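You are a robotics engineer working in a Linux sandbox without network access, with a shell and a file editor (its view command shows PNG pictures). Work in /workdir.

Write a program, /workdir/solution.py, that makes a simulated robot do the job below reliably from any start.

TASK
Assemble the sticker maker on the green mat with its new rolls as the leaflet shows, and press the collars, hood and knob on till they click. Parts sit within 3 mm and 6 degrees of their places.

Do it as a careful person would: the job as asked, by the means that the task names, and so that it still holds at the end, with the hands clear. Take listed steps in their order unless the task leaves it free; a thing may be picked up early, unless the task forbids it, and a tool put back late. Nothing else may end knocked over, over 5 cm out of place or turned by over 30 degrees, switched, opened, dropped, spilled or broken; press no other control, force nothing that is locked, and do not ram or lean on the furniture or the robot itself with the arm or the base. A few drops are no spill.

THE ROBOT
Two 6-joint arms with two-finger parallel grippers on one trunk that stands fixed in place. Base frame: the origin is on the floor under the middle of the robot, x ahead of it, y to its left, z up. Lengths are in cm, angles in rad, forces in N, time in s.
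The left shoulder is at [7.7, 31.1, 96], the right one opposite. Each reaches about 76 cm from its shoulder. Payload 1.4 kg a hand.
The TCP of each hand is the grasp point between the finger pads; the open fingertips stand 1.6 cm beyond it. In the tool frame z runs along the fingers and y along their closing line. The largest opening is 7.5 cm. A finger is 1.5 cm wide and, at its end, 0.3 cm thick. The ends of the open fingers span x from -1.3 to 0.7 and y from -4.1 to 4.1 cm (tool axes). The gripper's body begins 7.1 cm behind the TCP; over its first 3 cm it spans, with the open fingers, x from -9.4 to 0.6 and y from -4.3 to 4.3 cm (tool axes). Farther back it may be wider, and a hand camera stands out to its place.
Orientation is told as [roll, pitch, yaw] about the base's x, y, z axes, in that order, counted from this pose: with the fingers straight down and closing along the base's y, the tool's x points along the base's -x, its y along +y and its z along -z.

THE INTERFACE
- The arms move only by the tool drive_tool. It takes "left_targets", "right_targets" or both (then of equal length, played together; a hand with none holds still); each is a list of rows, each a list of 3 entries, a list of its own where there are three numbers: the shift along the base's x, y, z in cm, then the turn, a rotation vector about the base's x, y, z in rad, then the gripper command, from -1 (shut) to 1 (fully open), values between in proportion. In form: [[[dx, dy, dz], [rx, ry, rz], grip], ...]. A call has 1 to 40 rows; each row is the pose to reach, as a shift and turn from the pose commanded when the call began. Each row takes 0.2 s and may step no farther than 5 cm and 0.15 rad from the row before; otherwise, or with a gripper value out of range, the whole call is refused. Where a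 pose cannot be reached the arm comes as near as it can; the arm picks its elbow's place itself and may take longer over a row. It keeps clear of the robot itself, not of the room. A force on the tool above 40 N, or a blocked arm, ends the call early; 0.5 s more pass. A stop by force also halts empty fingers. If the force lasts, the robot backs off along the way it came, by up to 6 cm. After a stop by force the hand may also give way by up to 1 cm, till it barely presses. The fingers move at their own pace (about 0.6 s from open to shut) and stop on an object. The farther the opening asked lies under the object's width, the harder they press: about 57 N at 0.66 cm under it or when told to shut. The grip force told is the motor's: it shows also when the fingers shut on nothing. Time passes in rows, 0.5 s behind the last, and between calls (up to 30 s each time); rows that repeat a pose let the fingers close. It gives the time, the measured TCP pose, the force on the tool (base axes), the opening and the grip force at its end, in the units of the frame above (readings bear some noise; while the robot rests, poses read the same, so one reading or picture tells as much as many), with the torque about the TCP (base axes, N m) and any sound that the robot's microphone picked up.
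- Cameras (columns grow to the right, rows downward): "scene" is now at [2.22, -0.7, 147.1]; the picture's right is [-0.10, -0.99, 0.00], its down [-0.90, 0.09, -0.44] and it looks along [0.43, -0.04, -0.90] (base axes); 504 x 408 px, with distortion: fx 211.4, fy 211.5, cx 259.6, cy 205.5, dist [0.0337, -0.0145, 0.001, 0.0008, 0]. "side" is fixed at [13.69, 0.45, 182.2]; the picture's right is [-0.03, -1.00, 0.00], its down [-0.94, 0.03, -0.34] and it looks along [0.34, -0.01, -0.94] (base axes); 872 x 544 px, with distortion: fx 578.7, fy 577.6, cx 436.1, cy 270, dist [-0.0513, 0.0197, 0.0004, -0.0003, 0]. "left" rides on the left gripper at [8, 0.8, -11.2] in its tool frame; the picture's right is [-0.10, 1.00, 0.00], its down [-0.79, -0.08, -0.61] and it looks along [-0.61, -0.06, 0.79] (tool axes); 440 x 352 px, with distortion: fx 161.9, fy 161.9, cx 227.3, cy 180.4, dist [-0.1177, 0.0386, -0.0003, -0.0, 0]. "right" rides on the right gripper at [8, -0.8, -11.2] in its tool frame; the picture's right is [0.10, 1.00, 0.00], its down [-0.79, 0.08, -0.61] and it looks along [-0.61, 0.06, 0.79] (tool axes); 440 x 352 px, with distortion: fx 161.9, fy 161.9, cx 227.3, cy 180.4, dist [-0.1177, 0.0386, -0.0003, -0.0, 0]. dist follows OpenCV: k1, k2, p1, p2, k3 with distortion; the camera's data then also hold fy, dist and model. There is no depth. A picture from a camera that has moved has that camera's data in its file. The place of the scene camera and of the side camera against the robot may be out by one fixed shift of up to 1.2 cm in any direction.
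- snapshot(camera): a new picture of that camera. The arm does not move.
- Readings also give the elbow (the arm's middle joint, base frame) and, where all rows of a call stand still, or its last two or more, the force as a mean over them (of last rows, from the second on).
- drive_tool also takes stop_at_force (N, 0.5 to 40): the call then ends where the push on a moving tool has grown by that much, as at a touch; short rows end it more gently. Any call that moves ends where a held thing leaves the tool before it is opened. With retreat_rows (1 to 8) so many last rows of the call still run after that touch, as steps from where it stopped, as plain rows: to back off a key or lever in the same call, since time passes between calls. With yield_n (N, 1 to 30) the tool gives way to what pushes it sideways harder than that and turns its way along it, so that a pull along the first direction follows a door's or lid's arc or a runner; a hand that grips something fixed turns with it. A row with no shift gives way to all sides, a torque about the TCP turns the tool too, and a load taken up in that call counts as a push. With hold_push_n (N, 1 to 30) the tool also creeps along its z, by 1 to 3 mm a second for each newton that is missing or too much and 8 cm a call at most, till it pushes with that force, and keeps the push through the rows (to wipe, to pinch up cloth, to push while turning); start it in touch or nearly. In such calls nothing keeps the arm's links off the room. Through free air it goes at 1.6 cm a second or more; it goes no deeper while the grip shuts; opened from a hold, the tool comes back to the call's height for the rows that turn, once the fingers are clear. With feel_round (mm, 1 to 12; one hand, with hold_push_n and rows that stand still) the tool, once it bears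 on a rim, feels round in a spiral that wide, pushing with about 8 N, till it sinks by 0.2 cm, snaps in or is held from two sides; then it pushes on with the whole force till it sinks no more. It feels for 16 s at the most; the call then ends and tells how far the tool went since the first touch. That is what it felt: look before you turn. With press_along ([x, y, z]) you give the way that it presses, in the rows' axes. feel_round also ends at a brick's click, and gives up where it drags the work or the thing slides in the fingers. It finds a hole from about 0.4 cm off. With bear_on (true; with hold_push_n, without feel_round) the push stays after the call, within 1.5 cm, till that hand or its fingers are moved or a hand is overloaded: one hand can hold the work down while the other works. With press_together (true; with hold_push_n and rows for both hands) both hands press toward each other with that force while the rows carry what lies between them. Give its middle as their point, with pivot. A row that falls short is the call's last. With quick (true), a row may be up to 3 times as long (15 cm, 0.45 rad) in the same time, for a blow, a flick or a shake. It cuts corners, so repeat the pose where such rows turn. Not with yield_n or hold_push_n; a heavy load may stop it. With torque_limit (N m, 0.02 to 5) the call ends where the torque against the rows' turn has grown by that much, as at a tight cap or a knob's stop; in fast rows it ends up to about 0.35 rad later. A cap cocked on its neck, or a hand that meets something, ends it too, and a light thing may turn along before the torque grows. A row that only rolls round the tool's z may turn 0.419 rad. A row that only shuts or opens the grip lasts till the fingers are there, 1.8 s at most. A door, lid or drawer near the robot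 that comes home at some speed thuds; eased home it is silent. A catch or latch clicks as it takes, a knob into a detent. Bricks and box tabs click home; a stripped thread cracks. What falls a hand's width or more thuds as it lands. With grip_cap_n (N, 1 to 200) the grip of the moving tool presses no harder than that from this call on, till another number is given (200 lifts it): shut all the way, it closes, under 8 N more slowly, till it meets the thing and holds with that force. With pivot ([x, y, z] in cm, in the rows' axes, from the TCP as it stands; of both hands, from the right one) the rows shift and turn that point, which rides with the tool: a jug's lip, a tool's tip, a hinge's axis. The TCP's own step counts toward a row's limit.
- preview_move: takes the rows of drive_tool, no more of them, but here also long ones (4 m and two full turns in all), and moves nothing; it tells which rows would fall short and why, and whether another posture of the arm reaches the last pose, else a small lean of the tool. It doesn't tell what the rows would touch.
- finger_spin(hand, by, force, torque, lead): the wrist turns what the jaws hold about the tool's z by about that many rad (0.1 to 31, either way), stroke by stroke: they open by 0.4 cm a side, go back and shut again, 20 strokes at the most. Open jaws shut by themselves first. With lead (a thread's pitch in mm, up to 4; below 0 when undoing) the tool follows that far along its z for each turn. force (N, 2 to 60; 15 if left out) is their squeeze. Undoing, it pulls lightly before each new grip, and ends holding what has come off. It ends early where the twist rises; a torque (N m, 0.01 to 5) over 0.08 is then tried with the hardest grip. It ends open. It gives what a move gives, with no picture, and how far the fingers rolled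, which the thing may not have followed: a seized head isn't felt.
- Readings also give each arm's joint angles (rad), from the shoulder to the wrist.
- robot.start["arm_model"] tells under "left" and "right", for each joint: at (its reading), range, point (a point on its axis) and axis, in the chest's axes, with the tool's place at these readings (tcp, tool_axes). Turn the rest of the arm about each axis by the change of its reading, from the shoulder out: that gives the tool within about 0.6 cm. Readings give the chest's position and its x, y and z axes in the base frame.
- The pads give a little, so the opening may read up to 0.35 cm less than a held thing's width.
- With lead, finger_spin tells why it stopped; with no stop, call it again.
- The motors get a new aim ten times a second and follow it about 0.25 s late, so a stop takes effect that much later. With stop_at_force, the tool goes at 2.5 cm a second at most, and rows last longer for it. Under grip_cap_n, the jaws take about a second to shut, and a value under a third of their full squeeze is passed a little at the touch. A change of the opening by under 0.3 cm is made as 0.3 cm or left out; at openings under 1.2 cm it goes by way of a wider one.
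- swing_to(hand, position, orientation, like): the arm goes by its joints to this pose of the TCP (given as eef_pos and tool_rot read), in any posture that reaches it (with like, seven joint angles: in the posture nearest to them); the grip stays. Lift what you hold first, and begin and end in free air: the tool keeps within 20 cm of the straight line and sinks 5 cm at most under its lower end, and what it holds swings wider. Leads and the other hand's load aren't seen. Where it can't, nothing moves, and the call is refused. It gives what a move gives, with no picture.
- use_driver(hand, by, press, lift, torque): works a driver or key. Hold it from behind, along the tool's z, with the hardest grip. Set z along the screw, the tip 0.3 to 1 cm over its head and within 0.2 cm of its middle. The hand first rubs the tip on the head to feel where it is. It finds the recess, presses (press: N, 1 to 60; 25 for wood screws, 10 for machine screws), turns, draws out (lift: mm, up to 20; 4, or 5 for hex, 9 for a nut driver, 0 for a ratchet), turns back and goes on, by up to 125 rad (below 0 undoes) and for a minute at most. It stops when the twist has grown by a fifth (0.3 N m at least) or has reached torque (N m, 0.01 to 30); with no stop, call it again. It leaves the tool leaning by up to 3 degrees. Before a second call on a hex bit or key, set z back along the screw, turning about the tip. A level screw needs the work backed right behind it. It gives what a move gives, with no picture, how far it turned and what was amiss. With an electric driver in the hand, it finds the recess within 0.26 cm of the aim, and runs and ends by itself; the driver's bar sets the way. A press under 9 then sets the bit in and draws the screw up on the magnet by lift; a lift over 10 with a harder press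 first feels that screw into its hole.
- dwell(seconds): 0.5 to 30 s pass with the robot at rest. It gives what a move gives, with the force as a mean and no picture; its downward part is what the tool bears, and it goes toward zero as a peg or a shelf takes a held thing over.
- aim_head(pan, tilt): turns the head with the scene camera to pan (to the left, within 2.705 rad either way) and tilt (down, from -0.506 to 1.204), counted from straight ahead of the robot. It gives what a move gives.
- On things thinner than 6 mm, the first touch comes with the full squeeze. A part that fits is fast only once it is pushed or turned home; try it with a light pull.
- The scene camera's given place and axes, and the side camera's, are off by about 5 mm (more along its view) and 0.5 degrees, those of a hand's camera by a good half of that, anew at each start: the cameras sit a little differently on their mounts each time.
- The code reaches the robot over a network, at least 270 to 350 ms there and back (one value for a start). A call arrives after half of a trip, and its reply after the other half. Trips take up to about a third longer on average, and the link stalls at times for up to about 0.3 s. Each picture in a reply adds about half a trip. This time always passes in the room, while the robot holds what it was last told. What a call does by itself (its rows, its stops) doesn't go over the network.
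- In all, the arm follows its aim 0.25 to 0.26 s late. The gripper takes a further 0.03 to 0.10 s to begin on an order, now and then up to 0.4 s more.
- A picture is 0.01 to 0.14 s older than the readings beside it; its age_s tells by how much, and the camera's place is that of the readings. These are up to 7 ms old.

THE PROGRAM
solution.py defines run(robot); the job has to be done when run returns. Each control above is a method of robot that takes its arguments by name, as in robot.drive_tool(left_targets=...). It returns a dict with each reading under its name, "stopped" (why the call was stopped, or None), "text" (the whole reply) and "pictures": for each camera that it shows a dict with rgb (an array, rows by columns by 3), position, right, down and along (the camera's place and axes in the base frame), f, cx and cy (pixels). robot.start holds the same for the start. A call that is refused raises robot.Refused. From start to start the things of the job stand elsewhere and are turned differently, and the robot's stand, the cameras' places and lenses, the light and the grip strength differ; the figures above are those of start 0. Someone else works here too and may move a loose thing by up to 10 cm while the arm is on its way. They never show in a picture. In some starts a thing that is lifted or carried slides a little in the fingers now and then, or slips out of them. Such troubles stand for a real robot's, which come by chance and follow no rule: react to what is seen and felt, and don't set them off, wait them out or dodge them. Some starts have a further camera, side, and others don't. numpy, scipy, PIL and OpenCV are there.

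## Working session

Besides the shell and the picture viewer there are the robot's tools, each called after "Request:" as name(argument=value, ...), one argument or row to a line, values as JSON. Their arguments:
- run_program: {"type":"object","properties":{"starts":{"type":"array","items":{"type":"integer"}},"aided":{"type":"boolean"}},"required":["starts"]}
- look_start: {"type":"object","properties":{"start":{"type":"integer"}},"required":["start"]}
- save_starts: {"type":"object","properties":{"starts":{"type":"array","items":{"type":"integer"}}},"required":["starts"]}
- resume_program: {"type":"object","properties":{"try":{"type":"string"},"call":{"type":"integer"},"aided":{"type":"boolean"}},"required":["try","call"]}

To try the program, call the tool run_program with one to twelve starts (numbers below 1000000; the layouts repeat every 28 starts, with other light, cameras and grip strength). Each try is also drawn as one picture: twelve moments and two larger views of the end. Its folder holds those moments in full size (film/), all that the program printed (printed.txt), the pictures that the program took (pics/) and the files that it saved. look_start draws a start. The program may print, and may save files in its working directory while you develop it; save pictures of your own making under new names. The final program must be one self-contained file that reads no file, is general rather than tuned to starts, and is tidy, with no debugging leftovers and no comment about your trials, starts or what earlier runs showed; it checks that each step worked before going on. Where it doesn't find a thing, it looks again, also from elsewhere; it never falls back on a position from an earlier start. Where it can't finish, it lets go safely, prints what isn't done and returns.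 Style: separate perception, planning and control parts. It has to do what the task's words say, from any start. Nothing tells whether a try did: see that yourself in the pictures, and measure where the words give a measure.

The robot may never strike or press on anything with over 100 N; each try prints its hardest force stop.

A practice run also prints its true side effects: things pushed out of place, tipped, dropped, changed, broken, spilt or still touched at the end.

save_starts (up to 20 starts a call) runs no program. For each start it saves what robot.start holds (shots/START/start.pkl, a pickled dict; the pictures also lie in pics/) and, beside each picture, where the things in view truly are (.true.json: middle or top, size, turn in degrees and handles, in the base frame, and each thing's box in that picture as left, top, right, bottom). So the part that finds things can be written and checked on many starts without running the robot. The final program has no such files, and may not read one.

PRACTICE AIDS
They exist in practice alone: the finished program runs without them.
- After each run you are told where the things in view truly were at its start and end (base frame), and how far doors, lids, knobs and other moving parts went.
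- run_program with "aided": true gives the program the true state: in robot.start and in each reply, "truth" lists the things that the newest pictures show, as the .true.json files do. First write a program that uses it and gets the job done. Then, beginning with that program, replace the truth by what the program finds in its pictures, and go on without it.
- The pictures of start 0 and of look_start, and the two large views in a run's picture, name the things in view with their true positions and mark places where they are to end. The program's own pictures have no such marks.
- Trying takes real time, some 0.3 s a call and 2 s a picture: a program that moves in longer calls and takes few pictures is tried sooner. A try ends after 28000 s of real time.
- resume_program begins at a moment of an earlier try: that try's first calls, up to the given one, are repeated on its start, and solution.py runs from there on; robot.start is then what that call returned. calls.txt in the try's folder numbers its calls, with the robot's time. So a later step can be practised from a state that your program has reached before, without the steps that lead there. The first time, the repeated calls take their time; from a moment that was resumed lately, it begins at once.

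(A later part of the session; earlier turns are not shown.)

View /workdir/tmp/a.png

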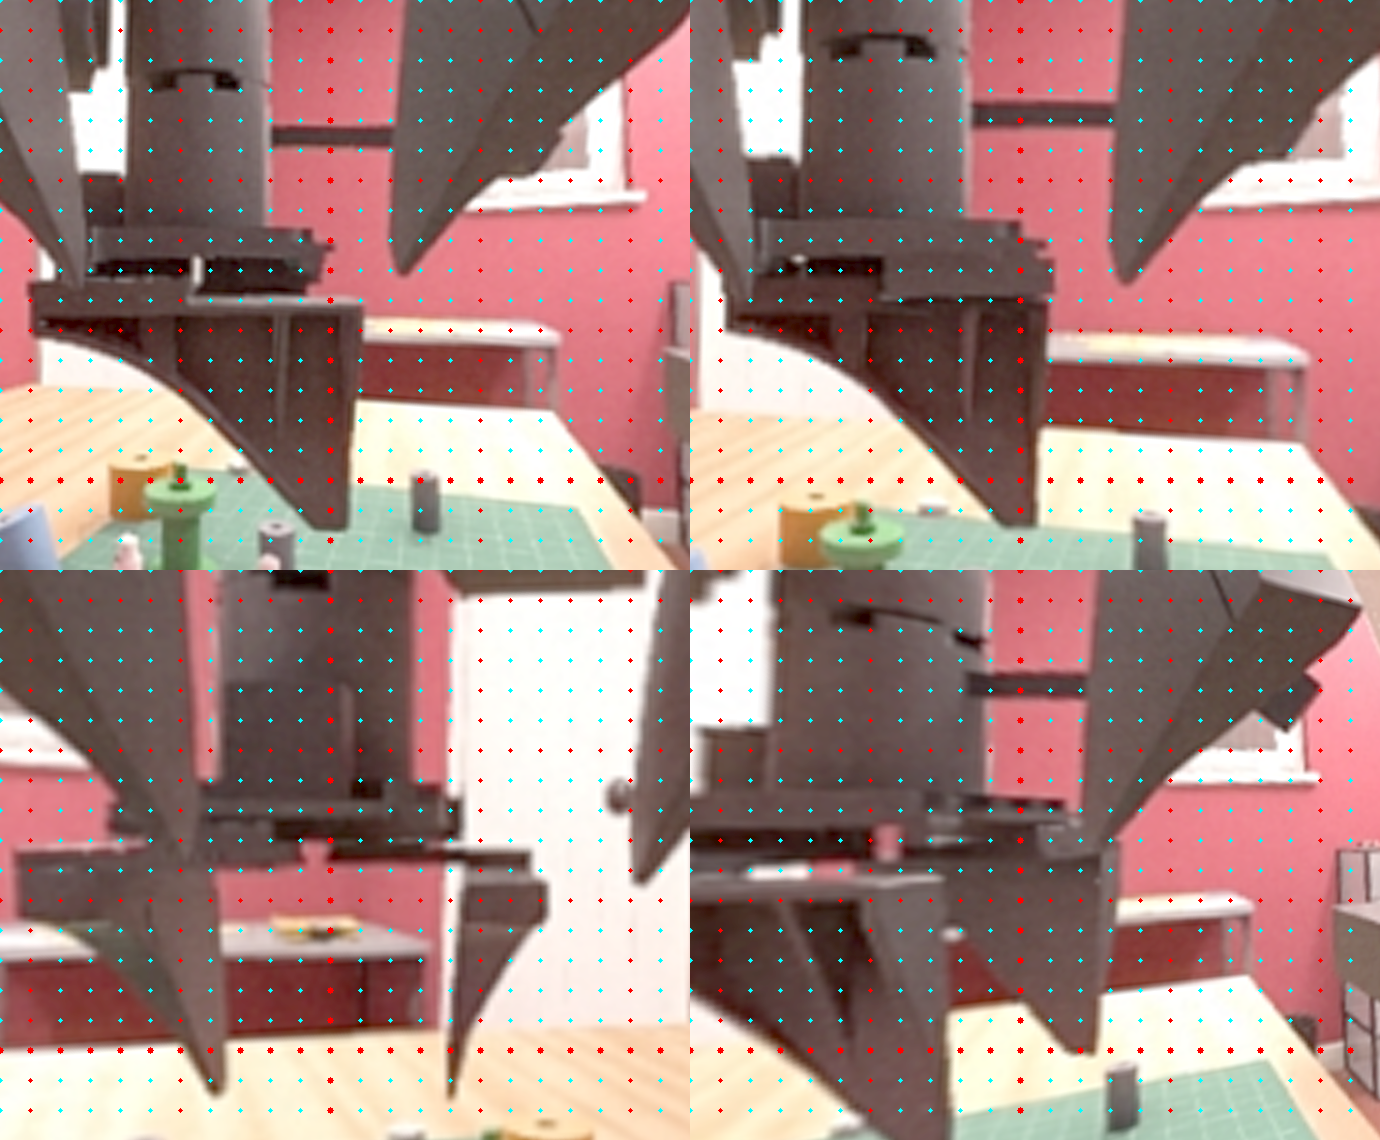

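```bash
cd /workdir; ls -la . dev tmp runs | head -120; wc -l dev/*.py
```

```text
.:
total 36
drwxr-xr-x  8 agent agent 4096 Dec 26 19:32 .
drwxr-xr-x 22 root  root  4096 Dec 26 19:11 ..
drwxr-xr-x  3 agent agent 4096 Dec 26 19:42 dev
drwxr-xr-x  2 agent agent 4096 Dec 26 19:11 pics
drwxr-xr-x 10 agent agent 4096 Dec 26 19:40 runs
drwxr-xr-x 30 agent agent 4096 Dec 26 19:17 shots
-rw-r--r--  1 agent agent 1347 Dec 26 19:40 solution.py
drwxr-xr-x  3 agent agent 4096 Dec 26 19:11 start0
drwxr-xr-x  2 agent agent 4096 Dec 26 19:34 tmp

dev:
total 115752
drwxr-xr-x 3 agent agent     4096 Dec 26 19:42 .
drwxr-xr-x 8 agent agent     4096 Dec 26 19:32 ..
drwxr-xr-x 2 agent agent     4096 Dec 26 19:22 __pycache__
-rw-r--r-- 1 agent agent      423 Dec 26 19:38 basex.pkl
-rw-r--r-- 1 agent agent  7908835 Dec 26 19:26 cams1.pkl
-rw-r--r-- 1 agent agent 80346435 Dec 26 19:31 cams2.pkl
-rw-r--r-- 1 agent agent 14797099 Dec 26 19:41 cams3.pkl
-rw-r--r-- 1 agent agent 15397873 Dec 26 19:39 camsL.pkl
-rw-r--r-- 1 agent agent     1638 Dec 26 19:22 ex.py
-rw-r--r-- 1 agent agent     5282 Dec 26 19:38 fit.py
-rw-r--r-- 1 agent agent     4365 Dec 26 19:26 grid.py
-rw-r--r-- 1 agent agent     2497 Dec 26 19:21 kin.py
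-rw-r--r-- 1 agent agent      724 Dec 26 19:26 t1.py
-rw-r--r-- 1 agent agent      917 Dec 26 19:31 t2.py
-rw-r--r-- 1 agent agent     1267 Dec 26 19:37 t3.py
-rw-r--r-- 1 agent agent     1455 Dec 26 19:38 t4.py
-rw-r--r-- 1 agent agent     1840 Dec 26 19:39 t5.py
-rw-r--r-- 1 agent agent      816 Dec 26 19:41 t6.py
-rw-r--r-- 1 agent agent     1099 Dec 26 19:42 t7.py
-rw-r--r-- 1 agent agent     1313 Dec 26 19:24 vis.py

runs:
total 40
drwxr-xr-x 10 agent agent 4096 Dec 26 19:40 .
drwxr-xr-x  8 agent agent 4096 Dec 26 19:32 ..
drwxr-xr-x  4 agent agent 4096 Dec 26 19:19 003_start1
drwxr-xr-x  4 agent agent 4096 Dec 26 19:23 004_start1
drwxr-xr-x  4 agent agent 4096 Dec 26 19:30 005_start1
drwxr-xr-x  4 agent agent 4096 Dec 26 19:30 005_start18
drwxr-xr-x  4 agent agent 4096 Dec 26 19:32 006_start1
drwxr-xr-x  4 agent agent 4096 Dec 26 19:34 007_start1
drwxr-xr-x  4 agent agent 4096 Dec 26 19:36 008_start1
drwxr-xr-x  4 agent agent 4096 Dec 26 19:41 009_start1

tmp:
total 3504
drwxr-xr-x 2 agent agent    4096 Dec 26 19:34 .
drwxr-xr-x 8 agent agent    4096 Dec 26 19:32 ..
-rw-r--r-- 1 agent agent 1638322 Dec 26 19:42 a.png
-rw-r--r-- 1 agent agent 1917016 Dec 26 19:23 b.png
-rw-r--r-- 1 agent agent     235 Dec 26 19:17 crop.py
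-rw-r--r-- 1 agent agent     320 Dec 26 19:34 fr.py
-rw-r--r-- 1 agent agent     770 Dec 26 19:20 kin0.py
-rw-r--r-- 1 agent agent     551 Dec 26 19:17 ls.py
-rw-r--r-- 1 agent agent     653 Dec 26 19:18 mont.py
   33 dev/ex.py
   93 dev/fit.py
   79 dev/grid.py
   54 dev/kin.py
   12 dev/t1.py
   14 dev/t2.py
   27 dev/t3.py
   21 dev/t4.py
   20 dev/t5.py
   13 dev/t6.py
   16 dev/t7.py
   24 dev/vis.py
  406 total
```

```bash
cd /workdir; cat dev/kin.py dev/ex.py dev/vis.py
```

```text
import numpy as np
from scipy.spatial.transform import Rotation as Ro
DOWN=np.diag([-1.,1,-1])
def rot(v): return Ro.from_rotvec(v).as_matrix()
def rotvec(R): return Ro.from_matrix(R).as_rotvec()
def Rx(a): c,s=np.cos(a),np.sin(a); return np.array([[1,0,0],[0,c,-s],[0,s,c]])
def Ry(a): c,s=np.cos(a),np.sin(a); return np.array([[c,0,s],[0,1,0],[-s,0,c]])
def Rz(a): c,s=np.cos(a),np.sin(a); return np.array([[c,-s,0],[s,c,0],[0,0,1]])
def T(R=np.eye(3),p=(0,0,0)):
    M=np.eye(4); M[:3,:3]=R; M[:3,3]=p; return M
def inv(M): return T(M[:3,:3].T,-M[:3,:3].T@M[:3,3])
def tool_pose(r,h):
    return T(Ro.from_euler('xyz',r[h+'_tool_rot']).as_matrix()@DOWN,r[h+'_eef_pos'])
def tool_R(yaw,pitch=0,roll=0): return Rz(yaw)@Ry(-pitch)@Rx(roll)@DOWN
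SIDE={'left':1,'right':-1}
def fk(q,h):
    s=SIDE[h]
    if len(q)==7: q=np.delete(q,2)
    R=Rz(-s*q[0]); p=np.array([6,30*s,96.])+R@[2,0,0]
    R=R@Ry(q[1]); p=p+R@[0,0,26.4]
    R=R@Ry(q[2]-np.pi/2); p=p+R@[24.5,0,6]
    R=R@Ry(q[3]-np.pi/2); p=p+R@[0,0,-7.4]
    R=R@Rx(s*(q[4]-np.pi/2))@Rz(s*q[5]); p=p+R@[-4.4,0,-16.63]
    return T(R@DOWN,p)
LO=np.array([-2.583,-1.536,.24,-1.536,.035,-2.059]);HI=np.array([3.019,2.059,3.054,1.536,3.107,2.059])
def ik(M,h):
    s=SIDE[h]; R=M[:3,:3]@DOWN
    w=M[:3,3]-R@[-4.4,0,-16.63]-[6,30*s,96]
    ph=np.arctan2(w[1],w[0]); L=Rz(-ph)@R
    a=np.arctan2(L[0,2],L[2,2]); b=-np.arcsin(L[1,2]); c=np.arctan2(L[1,0],L[1,1])
    x=np.hypot(w[0],w[1])-2+7.4*np.sin(a); z=w[2]+7.4*np.cos(a)
    l1,l2=26.4,np.hypot(24.5,6); d=np.hypot(x,z)
    ce=(d*d-l1*l1-l2*l2)/(2*l1*l2)
    if abs(ce)>1: return None
    e=np.arccos(ce)
    q2=np.arctan2(x,z)-np.arctan2(l2*np.sin(e),l1+l2*ce); q3=e+np.arctan2(6,24.5)
    return np.array([-s*ph,q2,q3,a-q2-q3+np.pi,s*b+np.pi/2,s*c])
def margin(M,h):
    q=ik(M,h)
    return -1 if q is None else min((q-LO).min(),(HI-q).min())
if __name__=='__main__':
    import pickle
    np.set_printoptions(precision=3,suppress=True,linewidth=150)
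    for s in (0,4):
        d=pickle.load(open(f'../shots/{s}/start.pkl','rb'))
        for h in SIDE:
            q=d[h+'_joint angles']; M=tool_pose(d,h)
            print(fk(np.array(q),h)[:3,3]-M[:3,3],rotvec(fk(np.array(q),h)[:3,:3]@M[:3,:3].T),ik(M,h),q)
    for z in (76,79,82,86,90,95):
        out=[]
        for r in range(20,78,4):
            ok=[p for p in range(-60,91,2) if margin(T(tool_R(0,np.radians(p)),[6+r,30,z]),'left')>0.08]
            out.append('%d:%s'%(r,min(ok) if ok else None))
        print(z,' '.join(out))
import numpy as np, pickle, time
from kin import *
np.set_printoptions(precision=3,suppress=True,linewidth=150)
class X:
    def __init__(s,robot):
        s.robot=robot; s.r=robot.start; s.grip={h:1. for h in SIDE}; s.log=[]; s.n=0
    def pose(s,h): return tool_pose(s.r,h)
    def rel(s,h,dp,dr=(0,0,0),grip=None,step=4.,**k):
        dp=np.array(dp,float);dr=np.array(dr,float)
        if grip is not None: s.grip[h]=grip
        n=int(max(1,np.ceil(np.linalg.norm(dp)/step),np.ceil(np.linalg.norm(dr)/.14)))
        rows=[[(dp*(i+1)/n).tolist(),(dr*(i+1)/n).tolist(),s.grip[h]] for i in range(n)]
        s.r=s.robot.drive_tool(**{h+'_targets':rows},**k)
        if s.r['stopped'] or 'out of reach' in s.r['text']: print('STOP',s.r['stopped'],[l for l in s.r['text'].split('\n') if 'reach' in l])
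        return s.r
    def go(s,h,M,n=2,**k):
        for i in range(n):
            C=s.pose(h)
            s.rel(h,M[:3,3]-C[:3,3],rotvec(M[:3,:3]@C[:3,:3].T),**k)
        C=s.pose(h)
        return M[:3,3]-C[:3,3]
    def snap(s,c,tag=''):
        r=s.robot.snapshot(camera=c); p=r['pictures'][c]
        s.log.append(dict(tag=tag,cam=c,pic=p,r={k:v for k,v in s.r.items() if k not in('pictures','truth')},truth=r.get('truth')))
        pickle.dump(s.log,open('log.pkl','wb'))
        return r
    def look(s,h,pt,dist,yaw,pitch,tag='',off=0):
        R=tool_R(yaw,pitch)
        d=np.array([-.581,0,.814]); d=Ry(off)@d
        cam=np.array([8,.8*SIDE[h],-11.2])
        M=T(R,np.array(pt)-R@(cam+d*dist))
        if margin(M,h)<0.03: print('unreach',tag,M[:3,3]); return
        e=s.go(h,M,n=1); print(tag,M[:3,3],e); s.snap(h,tag)
import numpy as np, cv2
from kin import *
class Cam:
    def __init__(s,p):
        s.rgb=p['rgb']; s.f=np.array([p['f'],p.get('fy',p['f'])]); s.c=np.array([p['cx'],p['cy']]); s.dist=np.array(p.get('dist',np.zeros(5)),float)
        R=np.array([p['right'],p['down'],p['along']],float).T
        u,_,v=np.linalg.svd(R); s.M=T(u@v,p['position']); s.M0=s.M.copy()
        s.h,s.w=s.rgb.shape[:2]
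    def proj(s,P,M=None):
        M=s.M if M is None else M
        q=(P-M[:3,3])@M[:3,:3]; z=np.maximum(q[...,2],1e-3)
        x,y=q[...,0]/z,q[...,1]/z; r2=np.minimum(x*x+y*y,6.); k1,k2,p1,p2,k3=s.dist
        g=1+r2*(k1+r2*(k2+r2*k3))
        return np.stack([x*g+2*p1*x*y+p2*(r2+2*x*x),y*g+p1*(r2+2*y*y)+2*p2*x*y],-1)*s.f+s.c
    def rays(s,uv):
        K=np.array([[s.f[0],0,s.c[0]],[0,s.f[1],s.c[1]],[0,0,1]])
        n=cv2.undistortPointsIter(np.asarray(uv,float).reshape(-1,1,2),K,s.dist,None,None,(3,30,1e-7))[:,0]
        return np.c_[n,np.ones(len(n))]
    def plane(s,uv,z):
        d=s.rays(uv)@s.M[:3,:3].T; return s.M[:3,3]+d*((z-s.M[2,3])/d[:,2])[:,None]
    def rect(s,x0,x1,y0,y1,z,res):
        X,Y=np.meshgrid(np.arange(x1,x0,-res),np.arange(y1,y0,-res),indexing='ij')
        uv=s.proj(np.stack([X,Y,0*X+z],-1)).astype(np.float32)
        return cv2.remap(s.rgb,uv[...,0],uv[...,1],cv2.INTER_CUBIC)
```

```bash
cd /workdir; cat dev/grid.py dev/fit.py; cat dev/t3.py
```

```text
from vis import *
def sample(img,uv):
    uv=np.asarray(uv,np.float32); sh=uv.shape[:-1]
    x,y=np.clip(uv[...,0].ravel(),0,img.shape[1]-1.001),np.clip(uv[...,1].ravel(),0,img.shape[0]-1.001)
    i,j=y.astype(int),x.astype(int); a,b=y-i,x-j
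    if img.ndim==3: a,b=a[:,None],b[:,None]
    return ((img[i,j]*(1-b)+img[i,j+1]*b)*(1-a)+(img[i+1,j]*(1-b)+img[i+1,j+1]*b)*a).reshape(sh+img.shape[2:])
def ridges(cam):
    im=cam.rgb.astype(np.float32)
    med=cv2.medianBlur(cam.rgb,7).astype(np.float32)+4
    r,g,b=med.transpose(2,0,1)
    mat=(g>1.12*r)&(g>1.03*b)&(b>0.88*r)
    mat=cv2.erode(mat.astype(np.uint8),np.ones((5,5)))>0
    y=cv2.GaussianBlur(np.log(im.mean(2)+10),(0,0),.9)
    d=lambda a,i,j: cv2.Sobel(a,cv2.CV_32F,i,j,ksize=1 if i*j==0 else 3)*{1:.5,2:1. if i*j==0 else .25}[i+j]
    gx,gy,xx,yy,xy=d(y,1,0),d(y,0,1),d(y,2,0),d(y,0,2),d(y,1,1)
    lam=(xx+yy)/2-np.hypot((xx-yy)/2,xy)
    a,c=cv2.GaussianBlur(yy-xx,(0,0),1.5),cv2.GaussianBlur(-2*xy,(0,0),1.5)
    th=.5*np.arctan2(c,a); nx,ny=np.cos(th),np.sin(th)
    cur=xx*nx*nx+2*xy*nx*ny+yy*ny*ny
    t=-(gx*nx+gy*ny)/np.minimum(cur,-1e-6)
    ok=mat&(cur<-.02)&(np.abs(t)*np.maximum(abs(nx),abs(ny))<.55)&(cur<.8*lam)
    ok[:3]=ok[-3:]=0; ok[:,:3]=ok[:,-3:]=0
    v,u=np.nonzero(ok); n=np.c_[nx[ok],ny[ok]]
    return np.c_[u,v]+n*t[ok][:,None],n,-cur[ok]
OFF=np.array([0.,1.]); HALF=np.array([16.,33.])
def lock(cam,R,p,d,N,w):
    i=np.arange(len(d)); R=R.copy(); p=p.copy(); w=np.minimum(w,.1)*10
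    Nw=N@R.T; k=(abs(Nw[:,1])<abs(Nw[:,0])).astype(int); ax=1-k; e=Nw[i,k]
    D=d@R.T; use=(D[:,2]<-.25*np.linalg.norm(D,axis=1))&(abs(e)<.25)
    G=D[:,:2]/np.maximum(-D[:,2:],1e-3); g=G[i,ax]
    W=w*use/(1+(G**2).sum(1))
    c=np.average(G,0,W); c=G[np.argmin(((G-c)**2).sum(1)+1e3*(W==0))]
    far=np.linalg.norm(G-c,axis=1)*p[2]
    W=W*np.exp(-(far/6)**2)
    hs=p[2]+np.arange(-1.5,1.5,.1)
    Z=np.stack([np.exp(1j*np.pi*hs[:,None]*g[ax==a])@W[ax==a] for a in (0,1)],1)
    b=np.argmax(abs(Z).sum(1)); p[2]=hs[b]
    p[:2]+=(OFF-np.angle(Z[b])/np.pi-p[:2]+1)%2-1
    E=np.eye(3)[k]; prior=np.diag([300,300,300,0,0,1.]); tot=np.zeros(6)
    for s,rho in ((3,5),(2,6),(1.5,8),(1,11),(1,15),(1,22),(.7,40),(.5,99),(.4,99),(.4,99)):
        D=d@R.T; X=p-D*(p[2]/np.minimum(D[:,2],-1e-3))[:,None]
        Q=np.zeros((len(k),3)); Q[i,ax]=np.round((X[i,ax]-OFF[ax])/2)*2+OFF[ax]
        m=np.cross(Q-p,E); L=np.linalg.norm(m,axis=1); m/=L[:,None]
        res=(m*D).sum(1)*cam.f[0]
        J=np.c_[np.cross(D,m),np.cross(D,E)/L[:,None]]*cam.f[0]
        W=w*use*(far<rho)/(1+(res/s)**2)**2
        H=J.T@(J*W[:,None]); x=np.linalg.solve(H+prior+1e-3*np.eye(6),-J.T@(W*res)-prior@tot); tot+=x
        R=rot(x[:3])@R; p+=x[3:]
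    inl=(abs(res)<.7)&use
    return inl.sum()/max(use.sum(),1),R,p,inl.sum(),np.sqrt(np.diag(np.linalg.inv(H+1e-3*np.eye(6))))*.3
def register(cam,Mmat,anchor=np.array([0,0,14.]),sig=.7):
    uv,n,w=ridges(cam)
    d=cam.rays(uv); d2=cam.rays(uv+n[:,::-1]*[1,-1])
    N=np.cross(d,d2); N/=np.linalg.norm(N,axis=1)[:,None]
    C=inv(Mmat)@cam.M; R=C[:3,:3].copy(); a0=C[:3,3]+R@anchor
    for s in (.2,.12,.08,.06,.05,.05):
        Nw=N@R.T; k=(abs(Nw[:,1])<abs(Nw[:,0])).astype(int); e=Nw[np.arange(len(k)),k]
        J=np.cross(Nw,np.eye(3)[k]); W=np.minimum(w,.1)/(1+(e/s)**2)**2
        R=rot(np.linalg.solve(J.T@(J*W[:,None])+1e-3*np.eye(3),-J.T@(W*e)))@R
    best=None
    for R0 in (R,C[:3,:3],Rx(.04)@R,Rx(-.04)@R,Ry(.04)@R,Ry(-.04)@R):
        o=lock(cam,R0,a0-R0@anchor,d,N,w)
        if best is None or o[0]>best[0]: best=o
        if best[0]>.88: break
    frac,R,p,cnt,sd=best
    p[:2]-=np.round((p+R@anchor-a0)[:2]/2)*2
    v,u=np.mgrid[2:cam.h:4,2:cam.w:4]; r,g,b=cv2.medianBlur(cam.rgb,3)[v,u].reshape(-1,3).T+4.
    D=cam.rays(np.c_[u.ravel(),v.ravel()])@R.T
    green=(g>1.12*r)&(g>1.03*b)&(b>.9*r)&(b>.66*g); wood=(r>1.15*g)&(r<1.65*g)&(g>1.15*b)&(g<1.7*b)&(r>70)
    ok=D[:,2]<-.25*np.linalg.norm(D,axis=1); X=p[:2]-D[:,:2]*(p[2]/np.minimum(D[:,2:],-1e-3))
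    cost={}
    for sx in range(-4,5,2):
        for sy in range(-4,5,2):
            o=(abs(X+[sx,sy])-HALF).max(1); sh=np.array([sx,sy])
            cost[sx,sy]=.3*((ok&green&(o>.5)&(o<4)).sum()+(ok&wood&(o<-.5)&(o>-4)).sum())+.5*(((p+R@anchor-a0)[:2]+sh)**2).sum()/sig**2
    o=sorted(cost,key=cost.get); p[:2]+=o[0]
    cam.M=Mmat@T(R,p)
    return frac,cnt,sd,cost[o[1]]-cost[o[0]]
from grid import *
from scipy.optimize import least_squares
def contour(prims,eye,step):
    """prims: ('c',x,y,r,z0,z1) ('b',x,y,hx,hy,z0,z1) ('r',x,y,r,z)  -> points, tangents, ids"""
    P,Tn,I=[],[],[]
    def add(p,t,i): P.append(p); Tn.append(np.broadcast_to(t,p.shape)); I.append(np.full(len(p),i))
    for i,pr in enumerate(prims):
        x,y=pr[1:3]
        if pr[0] in 'cr':
            r=pr[3]; n=max(8,int(round(2*np.pi*np.round(r+.013,1)/step))); a=np.arange(n)*2*np.pi/n
            N=np.c_[np.cos(a),np.sin(a),0*a]
            for z in pr[4:6]: add(N*r+[x,y,z],np.c_[-N[:,1],N[:,0],0*a],i)
            if pr[0]=='c':
                d=eye[:2]-[x,y]; L=np.hypot(*d); n=max(1,int(np.round(pr[5]-pr[4]+.013,1)/step))
                for s in (-1,1):
                    b=np.arctan2(d[1],d[0])+s*np.arccos(min(r/L,1))
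                    add(np.c_[np.full(n,x+r*np.cos(b)),np.full(n,y+r*np.sin(b)),pr[4]+(np.arange(n)+.5)/n*(pr[5]-pr[4])],np.array([0,0,1.]),i)
        else:
            c=np.array([x,y,(pr[5]+pr[6])/2]); h=np.array([pr[3],pr[4],(pr[6]-pr[5])/2])
            for k in range(3):
                n=int(2*np.round(h[k]+.013,1)/step)
                if n<1: continue
                for s1 in (-1,1):
                    for s2 in (-1,1):
                        p=np.zeros((n,3)); p[:,k]=(np.arange(n)+.5)/n*2-1; p[:,(k+1)%3]=s1; p[:,(k+2)%3]=s2
                        add(c+p*h,np.eye(3)[k],i)
    return np.vstack(P),np.vstack(Tn),np.concatenate(I)
def hidden(prims,P,eye,eps=.03):
    D=eye-P; L=np.linalg.norm(D,axis=1); D=D/L[:,None]; D=np.where(abs(D)<1e-9,1e-9,D); out=np.zeros(len(P),bool)
    for pr in prims:
        if pr[0]=='r': continue
        z=(np.array([pr[-2]+eps,pr[-1]-eps])-P[:,2:])/D[:,2:]; lo,hi=z.min(1),z.max(1); o=P[:,:2]-pr[1:3]
        if pr[0]=='c':
            a=(D[:,:2]**2).sum(1); b=(o*D[:,:2]).sum(1); q=b*b-a*((o*o).sum(1)-(pr[3]-eps)**2); s=np.sqrt(np.maximum(q,0))
            lo=np.maximum(lo,(-b-s)/a); hi=np.where(q>0,np.minimum(hi,(-b+s)/a),-1)
        else:
            for k in (0,1):
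                t=(np.array([-1,1])*(pr[3+k]-eps)-o[:,k:k+1])/D[:,k:k+1]; lo=np.maximum(lo,t.min(1)); hi=np.minimum(hi,t.max(1))
        out|=(hi>np.maximum(lo,0))&(lo<L)
    return out
def tf(M,P): return P@M[:3,:3].T+M[:3,3]
def fingermask(cam):
    if not hasattr(cam,'fm'):
        im=cv2.medianBlur(cam.rgb,5).astype(int); dark=(im.max(2)<95)&(im[...,1]<=im[...,0]+3)
        n,lab=cv2.connectedComponents(dark.astype(np.uint8)); m=lab==lab[330,225]
        cam.fm=cv2.dilate(m.astype(np.uint8),np.ones((7,7)))>0
    return cam.fm
def measure(cam,uv,n,rad):
    if not hasattr(cam,'f32'): cam.f32=cam.rgb.astype(np.float32)
    t=np.arange(-rad-1,rad+1.01,.5); tg=n[:,::-1]*[1,-1]
    pr=sum(sample(cam.f32,uv[:,None]+n[:,None]*t[:,None]+s*tg[:,None]) for s in (-.7,0,.7))/3
    g=np.linalg.norm(pr[:,2:]-pr[:,:-2],axis=2); t=t[1:-1]
    pk=(g[:,1:-1]>=g[:,:-2])&(g[:,1:-1]>g[:,2:])
    k=np.argmax(g[:,1:-1]*pk*np.exp(-.5*(t[1:-1]/rad*1.3)**2),1)+1; i=np.arange(len(k))
    a,b,c=g[i,k-1],g[i,k],g[i,k+1]
    return t[k]+.25*(a-c)/np.minimum(a-2*b+c,-1e-3),b*pk.any(1)
def calib(fn,x0,cams,step=.3,rads=(4,3,2,1.5,1.5),sig=None,occ=()):
    x=np.array(x0,float)
    for rad in rads:
        obs=[]; prims,M=fn(x)
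        for c in cams:
            eye=tf(inv(M),c.M[:3,3]); P,Tn,I=contour(prims,eye,step)
            W=tf(M,P); uv=c.proj(W); t=c.proj(tf(M,P+.02*Tn))-uv; L=np.linalg.norm(t,axis=1); n=t[:,::-1]*[1,-1]/L[:,None]
            ok=~hidden(prims,P,eye)&(uv>4).all(1)&(uv<[c.w-5,c.h-5]).all(1)&((W-c.M[:3,3])@c.M[:3,2]>3)
            ok[ok]=~fingermask(c)[uv[ok,1].astype(int),uv[ok,0].astype(int)]
            for pp,MM in occ: ok&=~hidden(pp,tf(inv(MM),W),tf(inv(MM),c.M[:3,3]),-.1)
            if ok.sum()<4: continue
            d,g=measure(c,uv[ok],n[ok],rad)
            obs.append((c,eye,ok,uv[ok]+n[ok]*d[:,None],n[ok],np.minimum(g/30,1)*np.minimum(L[ok]*step/.02/2,1)**.5))
        def local(x): 
            pr,M=fn(x); return pr,M
        # linearise with fixed sample counts
        def res(x):
            pr,M=fn(x); out=[]
            for (c,eye,ok,m,n,w),P0 in zip(obs,base):
                P=contour_like(pr,prims,eye,step)
                out.append(w*((c.proj(tf(M,P[ok]))-m)*n).sum(1))
            return np.concatenate(out)
        base=[0]*len(obs); r0=res(x); J=np.array([(res(x+1e-4*e)-r0)/1e-4 for e in np.eye(len(x))]).T; dx=np.zeros(len(x))
        for it in range(6):
            r=r0+J@dx; W=1/(1+(r/(rad*.3))**2); H=J.T@(J*W[:,None])+np.eye(len(x))*30
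            dx=np.linalg.solve(H,-J.T@(W*r0))
        x=x+dx
    return x,np.sqrt(np.diag(np.linalg.inv(H)))*.4,np.median(abs(r))
def contour_like(pr,ref,eye,step):
    P=contour(pr,eye,step)[0]; return P
def draw(cam,prims,M,s=5,half=45,step=.12,ctr=None):
    eye=tf(inv(M),cam.M[:3,3]); P,_,_=contour(prims,eye,step); P=P[~hidden(prims,P,eye)]; uv=cam.proj(tf(M,P))
    c=np.round(np.median(uv,0) if ctr is None else cam.proj(tf(M,np.array(ctr)))).astype(int)-half
    im=cv2.warpAffine(cam.rgb[...,::-1],np.array([[s,0,-c[0]*s],[0,s,-c[1]*s]],float),(2*half*s,2*half*s),flags=cv2.INTER_CUBIC)
    for p in (uv-c)*s:
        if abs(p).max()<5000: cv2.circle(im,tuple(np.round(p).astype(int)),0,(255,255,0),1)
    return im
import pickle
from grid import *
np.set_printoptions(precision=2,suppress=True,linewidth=170)
O=pickle.load(open('cams2.pkl','rb'))
def jac(q,h):
    M=fk(q,h); J=[]
    for i in range(6):
        d=np.zeros(6); d[i]=1e-5; N=fk(q+d,h)
        J.append(np.r_[N[:3,3]-M[:3,3],rotvec(N[:3,:3]@M[:3,:3].T)]/1e-5)
    return np.array(J).T
for run,D in O.items():
  for h in SIDE:
    C=[c for c in D if c.hand==h and c.tag=='rand']
    A=[];Y=[]
    for c in C:
        Mt=tool_pose(c.r,h); Tt=c.M@inv(c.M0)@Mt; q=ik(Mt,h); J=jac(q,h); R=Mt[:3,:3]
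        Y.append(np.r_[Tt[:3,3]-Mt[:3,3],rotvec(Tt[:3,:3]@R.T)])
        Z=np.zeros((3,3))
        A.append(np.c_[J*.03,np.block([[R*.3,Z],[Z,R*.02]]),np.r_[np.eye(3)*.5,Z],np.r_[Z,np.eye(3)*.01],J[:,1:5]*J[2,1:5]*.0005])
    A=np.array(A);Y=np.array(Y); w=np.r_[[1/.1]*3,[1/.004]*3]
    for it in range(4):
        ww=w*(np.r_[.01,.01,1,1,1,1] if it==0 else 1)
        a=(A*ww[:,None]).reshape(-1,A.shape[2]); x=np.linalg.solve(a.T@a+np.eye(a.shape[1]),a.T@(Y*ww).ravel())
        r=Y-A@x
        if it==0: r[:,:2]-=np.median(r[:,:2],0)
        Y[:,:2]-=2*np.round(r[:,:2]/2)
    print(run,h,'res',r.std(0)*np.r_[[10]*3,[57]*3],'max',abs(r).max(0)*np.r_[[10]*3,[57]*3],'raw',Y.mean(0)*np.r_[[10]*3,[57]*3]); print('   ',x)
```

```bash
cd /workdir; cat solution.py; cat dev/t5.py dev/t6.py dev/t7.py dev/t2.py; cat tmp/mont.py tmp/crop.py; python -c "
import json;print(json.dumps(json.load(open('shots/1/pics/000_scene.true.json')))[:3500])"
```

```text
import sys; sys.path.insert(0,'/workdir/dev')
from ex import *
def run(robot):
    x=X(robot); rad=np.radians
    x.go('right',T(tool_R(rad(40),0),[36,-22,95]),n=1)
    x.go('left',T(tool_R(rad(-30),0),[38,12,90]),n=1)
    x.go('right',T(tool_R(rad(70),rad(62)),[37,-4,95]),n=2)
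    for yaw,p in ((-20,[38,7,86]),(-60,[39,8,86]),(-110,[40,12,86]),(25,[37,8,86])):
        x.go('left',T(tool_R(rad(yaw),0),p),n=2)
        x.snap('right','grip'); x.snap('left','gripL')
    x.go('left',T(tool_R(rad(-20),0),[38,7,86]),n=2)
    for g in (0,-.5,-1):
        x.rel('left',[0,0,0],grip=g); x.snap('right','grip'); x.snap('left','gripL'); print(g,x.r['left_grip_width'])
    x.go('right',T(tool_R(rad(40),0),[36,-22,95]),n=1)
    x.go('left',T(tool_R(rad(0),0),[33,22,88]),n=1)
    for g in (1,.5,0,-.5,-.8,-1):
        x.rel('left',[0,0,0],grip=g); x.snap('left','own'); print(g,x.r['left_grip_width'])
    x.go('left',T(tool_R(0,0),[28,42,95]),n=1)
    for p,yaw,pitch in (([34,-14,84],20,35),([40,-12,88],100,30),([40,-22,86],60,20),([42,-12,87],-30,25),([45,-16,86],17,0),([52,-13,86],17,20)):
        x.go('right',T(tool_R(rad(yaw),rad(pitch)),p),n=1); x.snap('right','hood')
    x.go('right',T(tool_R(0,0),[28,-42,95]),n=1)
    x.snap('scene','s'); x.snap('side','s')
    x.r=robot.aim_head(pan=0,tilt=1.2); print(x.r['text']); x.snap('scene','s')
from t4 import *
x=pickle.load(open('basex.pkl','rb')); v=dict(zip(names,x)); v.update(rh=1.6,rx0=8.35,rxw=.15,ry0=6.35,ryw=.15,ph=4.0,qh=3.6)
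x,sd,m=calib(fn,[v[k] for k in names],C,rads=(2,1.5,1.5,1.2,1.2))
print(m,' '.join('%s %.3f'%a for a in zip(names,x))); base=fn(x); ims=[draw(C[4],*base,s=4,half=45,ctr=[2,0,3.]),draw(C[4],*base,s=4,half=45,ctr=[-7,-4,1.])]
def part(name,nm,x0,f,views,half=30):
    nm=nm.split()
    def g(x):
        v=dict(zip(nm,x)); return f(v),T(rot([v.get('a',0),v.get('b',0),0])@Rz(v.get('yaw',0)),[v['X'],v['Y'],v.get('Z',74.9)])
    near=[c for c in C+CR if np.linalg.norm(c.M[:3,3]-[x0[0],x0[1],77])<28]
    x,sd,m=calib(g,x0,near,step=.2,rads=(3,2,1.5,1.2,1.2),occ=[base])
    print(name,len(near),'%.2f'%m,' '.join('%s %.3f'%a for a in zip(nm,x)))
    for c in views: ims.append(draw(c,*g(x),s=180//half,half=half,step=.15))
    return g(x)
CR=pickle.load(open('cams1.pkl','rb'))[11:16]
part('roller','X Y r h hr',[41.9,16,1,3.8,.33],lambda v:[('c',0,0,v['r'],0,v['h']),('r',0,0,v['hr'],v['h'])],[C[4],C[7]])
part('roll','X Y r h hr cr',[54.7,25.2,2.5,3.8,.65,.9],lambda v:[('c',0,0,v['r'],0,v['h']),('r',0,0,v['hr'],v['h']),('r',0,0,v['cr'],v['h'])],[C[10]],half=36)
part('collar','X Y r h hr',[32.5,-7.3,1.15,.95,.4],lambda v:[('c',0,0,v['r'],0,v['h']),('r',0,0,v['hr'],v['h'])],[CR[1],CR[4]],half=20)
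part('spool','X Y r z1 r2 z2 z3 r3 z4 r4 z5',[47.9,16.8,2.1,.25,1.05,4.1,4.4,.6,5.6,.4,6.6],lambda v:[('c',0,0,v['r'],0,v['z1']),('c',0,0,v['r2'],v['z1'],v['z2']),('c',0,0,v['r'],v['z2'],v['z3']),('c',0,0,v['r3'],v['z3'],v['z4']),('c',0,0,v['r4'],v['z4'],v['z5'])],[C[6],C[7],C[1]],half=36)
part('guide','X Y yaw hx hy h ax ay ah',[29.5,-3,1.571,1.7,.2,4,2.2,.75,1.],lambda v:[('b',0,0,v['hx'],v['hy'],0,v['h']),('b',0,0,v['ax'],v['ay'],0,v['ah'])],[C[2],C[4]],half=36)
mont(ims,4,'../tmp/a.png')
import pickle,sys,glob; sys.path.insert(0,'../tmp')
from fit import *; from mont import mont
np.set_printoptions(precision=2,suppress=True,linewidth=170)
L=pickle.load(open(sorted(glob.glob('../runs/*/log.pkl'))[-1],'rb')); D=[]
for l in L:
    c=Cam(l['pic']); c.tag=l['tag']; c.r=l['r']; c.hand=l['cam']; D.append(c)
    if c.hand in SIDE:
        Mt=tool_pose(l['r'],l['cam']); 
        if c.hand=='right': c.M[1,3]-=.6
        o=register(c,T(np.eye(3),[40,3,74.9])); Tt=c.M@inv(c.M0)@Mt
        print(l['cam'][0],'%-5s %.2f'%(l['tag'],o[0]),o[1],'%3.0f'%o[3],'tcp',Tt[:3,3]-Mt[:3,3],'rot',np.degrees(rotvec(Tt[:3,:3]@Mt[:3,:3].T)))
pickle.dump(D,open('cams3.pkl','wb'))
mont([cv2.resize(c.rgb[:250,60:380,::-1],None,fx=1.7,fy=1.7,interpolation=cv2.INTER_CUBIC) for c in D if c.tag=='grip'][:6],3,'../tmp/a.png')
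import pickle,sys,glob; sys.path.insert(0,'../tmp')
from fit import *; from mont import mont
np.set_printoptions(precision=2,suppress=True,linewidth=170)
D=pickle.load(open('cams3.pkl','rb'))
G=[c for c in D if c.tag=='grip']; Lf=[c for c in D if c.tag=='gripL']
def tool(c): return c.M@inv(c.M0)@tool_pose(c.r,'left')
print('mount',inv(tool_pose(Lf[0].r,'left'))@Lf[0].M0)
def rect(c,M,ax,val,lo,hi,s=30):
    a,z=np.meshgrid(np.arange(lo,hi,1/s),np.arange(-16,3,1/s)); P=np.zeros(a.shape+(3,)); P[...,ax]=a; P[...,1-ax]=val; P[...,2]=z
    uv=c.proj(tf(M,P)).astype(np.float32); im=cv2.remap(c.rgb[...,::-1].copy(),uv[...,0],uv[...,1],cv2.INTER_CUBIC)
    im=(255*(im/255.)**.6).astype(np.uint8)
    for x in range(lo,hi):
        for z in range(-16,3): cv2.circle(im,((x-lo)*s,(z+16)*s),2 if x and z else 3,(255,255,0) if x%5 and z%5 else (0,0,255),-1)
    return im
for k in range(7): print(k,tf(inv(tool(Lf[k])),G[k].M[:3,3]))
mont([rect(G[0],tool(Lf[0]),0,-3.75,-11,12),rect(G[6],tool(Lf[6]),0,0,-11,12),rect(G[2],tool(Lf[2]),1,-.3,-11,12),rect(G[3],tool(Lf[3]),0,0,-11,12)],2,'../tmp/a.png')
import pickle,sys,time; sys.path.insert(0,'../tmp')
from grid import *; from mont import mont
np.set_printoptions(precision=2,suppress=True,linewidth=170)
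out={}
for run,mx in (('005_start1',40),('005_start18',50)):
  L=pickle.load(open(f'../runs/{run}/log.pkl','rb'))
  Mm=T(np.eye(3),[mx,3,74.9]); D=[]
  for k,l in enumerate(L):
    c=Cam(l['pic']); o=register(c,Mm); c.tag=l['tag']; c.r=l['r']; c.hand=l['cam']; c.o=o
    Mt=tool_pose(l['r'],l['cam']); Tt=c.M@inv(c.M0)@Mt; D.append(c)
    if run=='005_start1' and (l['tag']=='hys' or k%2) and l['tag'][0]!='g': print(l['cam'][0],'%-5s %.2f'%(l['tag'],o[0]),'%3.0f'%o[3],Mt[:3,3].round(),'tcp',Tt[:3,3]-Mt[:3,3],'rot',np.degrees(rotvec(Tt[:3,:3]@Mt[:3,:3].T)))
  out[run]=D
pickle.dump(out,open('cams2.pkl','wb'))
mont([cv2.resize(c.rgb[:300,:,::-1],None,fx=1.3,fy=1.3,interpolation=cv2.INTER_CUBIC) for c in out['005_start1'] if c.tag=='grip'],3,'../tmp/a.png')
import sys,cv2,numpy as np
def mont(ims,cols,out):
    h=max(i.shape[0] for i in ims); w=max(i.shape[1] for i in ims)
    rows=(len(ims)+cols-1)//cols
    M=np.zeros((rows*h,cols*w,3),np.uint8)
    for k,i in enumerate(ims):
        M[k//cols*h:k//cols*h+i.shape[0],k%cols*w:k%cols*w+i.shape[1]]=i
    cv2.imwrite(out,M)
if __name__=='__main__':
    out=sys.argv[1]; cols=int(sys.argv[2]); s=float(sys.argv[3])
    ims=[]
    for p in sys.argv[4:]:
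        i=cv2.resize(cv2.imread(p),None,fx=s,fy=s,interpolation=cv2.INTER_CUBIC if s>1 else cv2.INTER_AREA)
        cv2.putText(i,p[-28:],(3,12),0,0.4,(0,255,255),1); ims.append(i)
    mont(ims,cols,out)
import sys,cv2
p=sys.argv[1]; l,t,r,b=map(int,sys.argv[2:6]); s=float(sys.argv[6]); o=sys.argv[7] if len(sys.argv)>7 else 'tmp/c.png'
im=cv2.imread(p)[t:b,l:r]
cv2.imwrite(o,cv2.resize(im,None,fx=s,fy=s,interpolation=cv2.INTER_CUBIC))
{"time_s": 0.0, "things": [{"name": "sticker maker base", "centre": [43.5, 3.0, 77.8], "size": [17.9, 13.9, 5.8], "yaw": -90.0, "tilt": 0, "foot_top_z": [74.9, 80.6], "box": [225, 178, 282, 217]}, {"name": "adhesive roll", "centre": [54.7, 25.2, 76.8], "size": [5.0, 5.0, 3.8], "yaw": -142.0, "tilt": 0, "foot_top_z": [74.9, 78.7], "box": [183, 156, 200, 174]}, {"name": "pinch roller", "centre": [34.5, 28.0, 76.8], "size": [2.0, 1.9, 3.8], "yaw": 17.0, "tilt": 0, "foot_top_z": [74.9, 78.7], "box": [168, 212, 178, 224]}, {"name": "backing paper roll", "centre": [56.9, 12.6, 76.6], "size": [5.0, 5.0, 3.8], "yaw": -159.0, "tilt": 19, "foot_top_z": [73.8, 79.4], "box": [220, 152, 236, 170]}, {"name": "pinch roller", "centre": [41.9, 16.0, 76.8], "size": [2.0, 1.9, 3.8], "yaw": 73.0, "tilt": 0, "foot_top_z": [74.9, 78.7], "box": [210, 192, 218, 203]}, {"name": "take-up spool", "centre": [47.9, 16.8, 78.2], "size": [4.2, 4.2, 6.6], "yaw": -71.0, "tilt": 0, "foot_top_z": [74.9, 81.5], "box": [206, 172, 220, 191]}, {"name": "exit guide", "centre": [29.5, -3.0, 76.9], "size": [3.4, 0.4, 4.0], "yaw": -90.0, "tilt": 0, "foot_top_z": [74.9, 78.9], "box": [267, 232, 278, 237]}, {"name": "retaining collar", "centre": [32.5, -7.3, 75.4], "size": [2.4, 2.4, 1.0], "yaw": -96.0, "tilt": 0, "foot_top_z": [74.9, 75.8], "box": [282, 224, 290, 232]}, {"name": "retaining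 collar", "centre": [50.1, 35.7, 75.4], "size": [2.4, 2.4, 1.0], "yaw": 45.0, "tilt": 0, "foot_top_z": [74.9, 75.8], "box": [156, 174, 162, 182]}, {"name": "clear hood", "centre": [47.1, -16.9, 78.5], "size": [18.0, 14.0, 7.3], "yaw": 17.0, "tilt": 0, "foot_top_z": [74.9, 82.2], "box": [286, 156, 347, 217]}, {"name": "winding knob", "centre": [23.4, 8.9, 75.6], "size": [3.4, 3.4, 1.8], "yaw": 70.0, "tilt": 28, "foot_top_z": [73.7, 77.4], "box": [226, 249, 238, 262]}, {"name": "green project board", "centre": [40.0, 3.0, 74.9], "size": [66.0, 32.0, 1.9], "yaw": -90.0, "tilt": 0, "foot_top_z": [74.0, 75.9], "box": [142, 165, 363, 258]}]}
```

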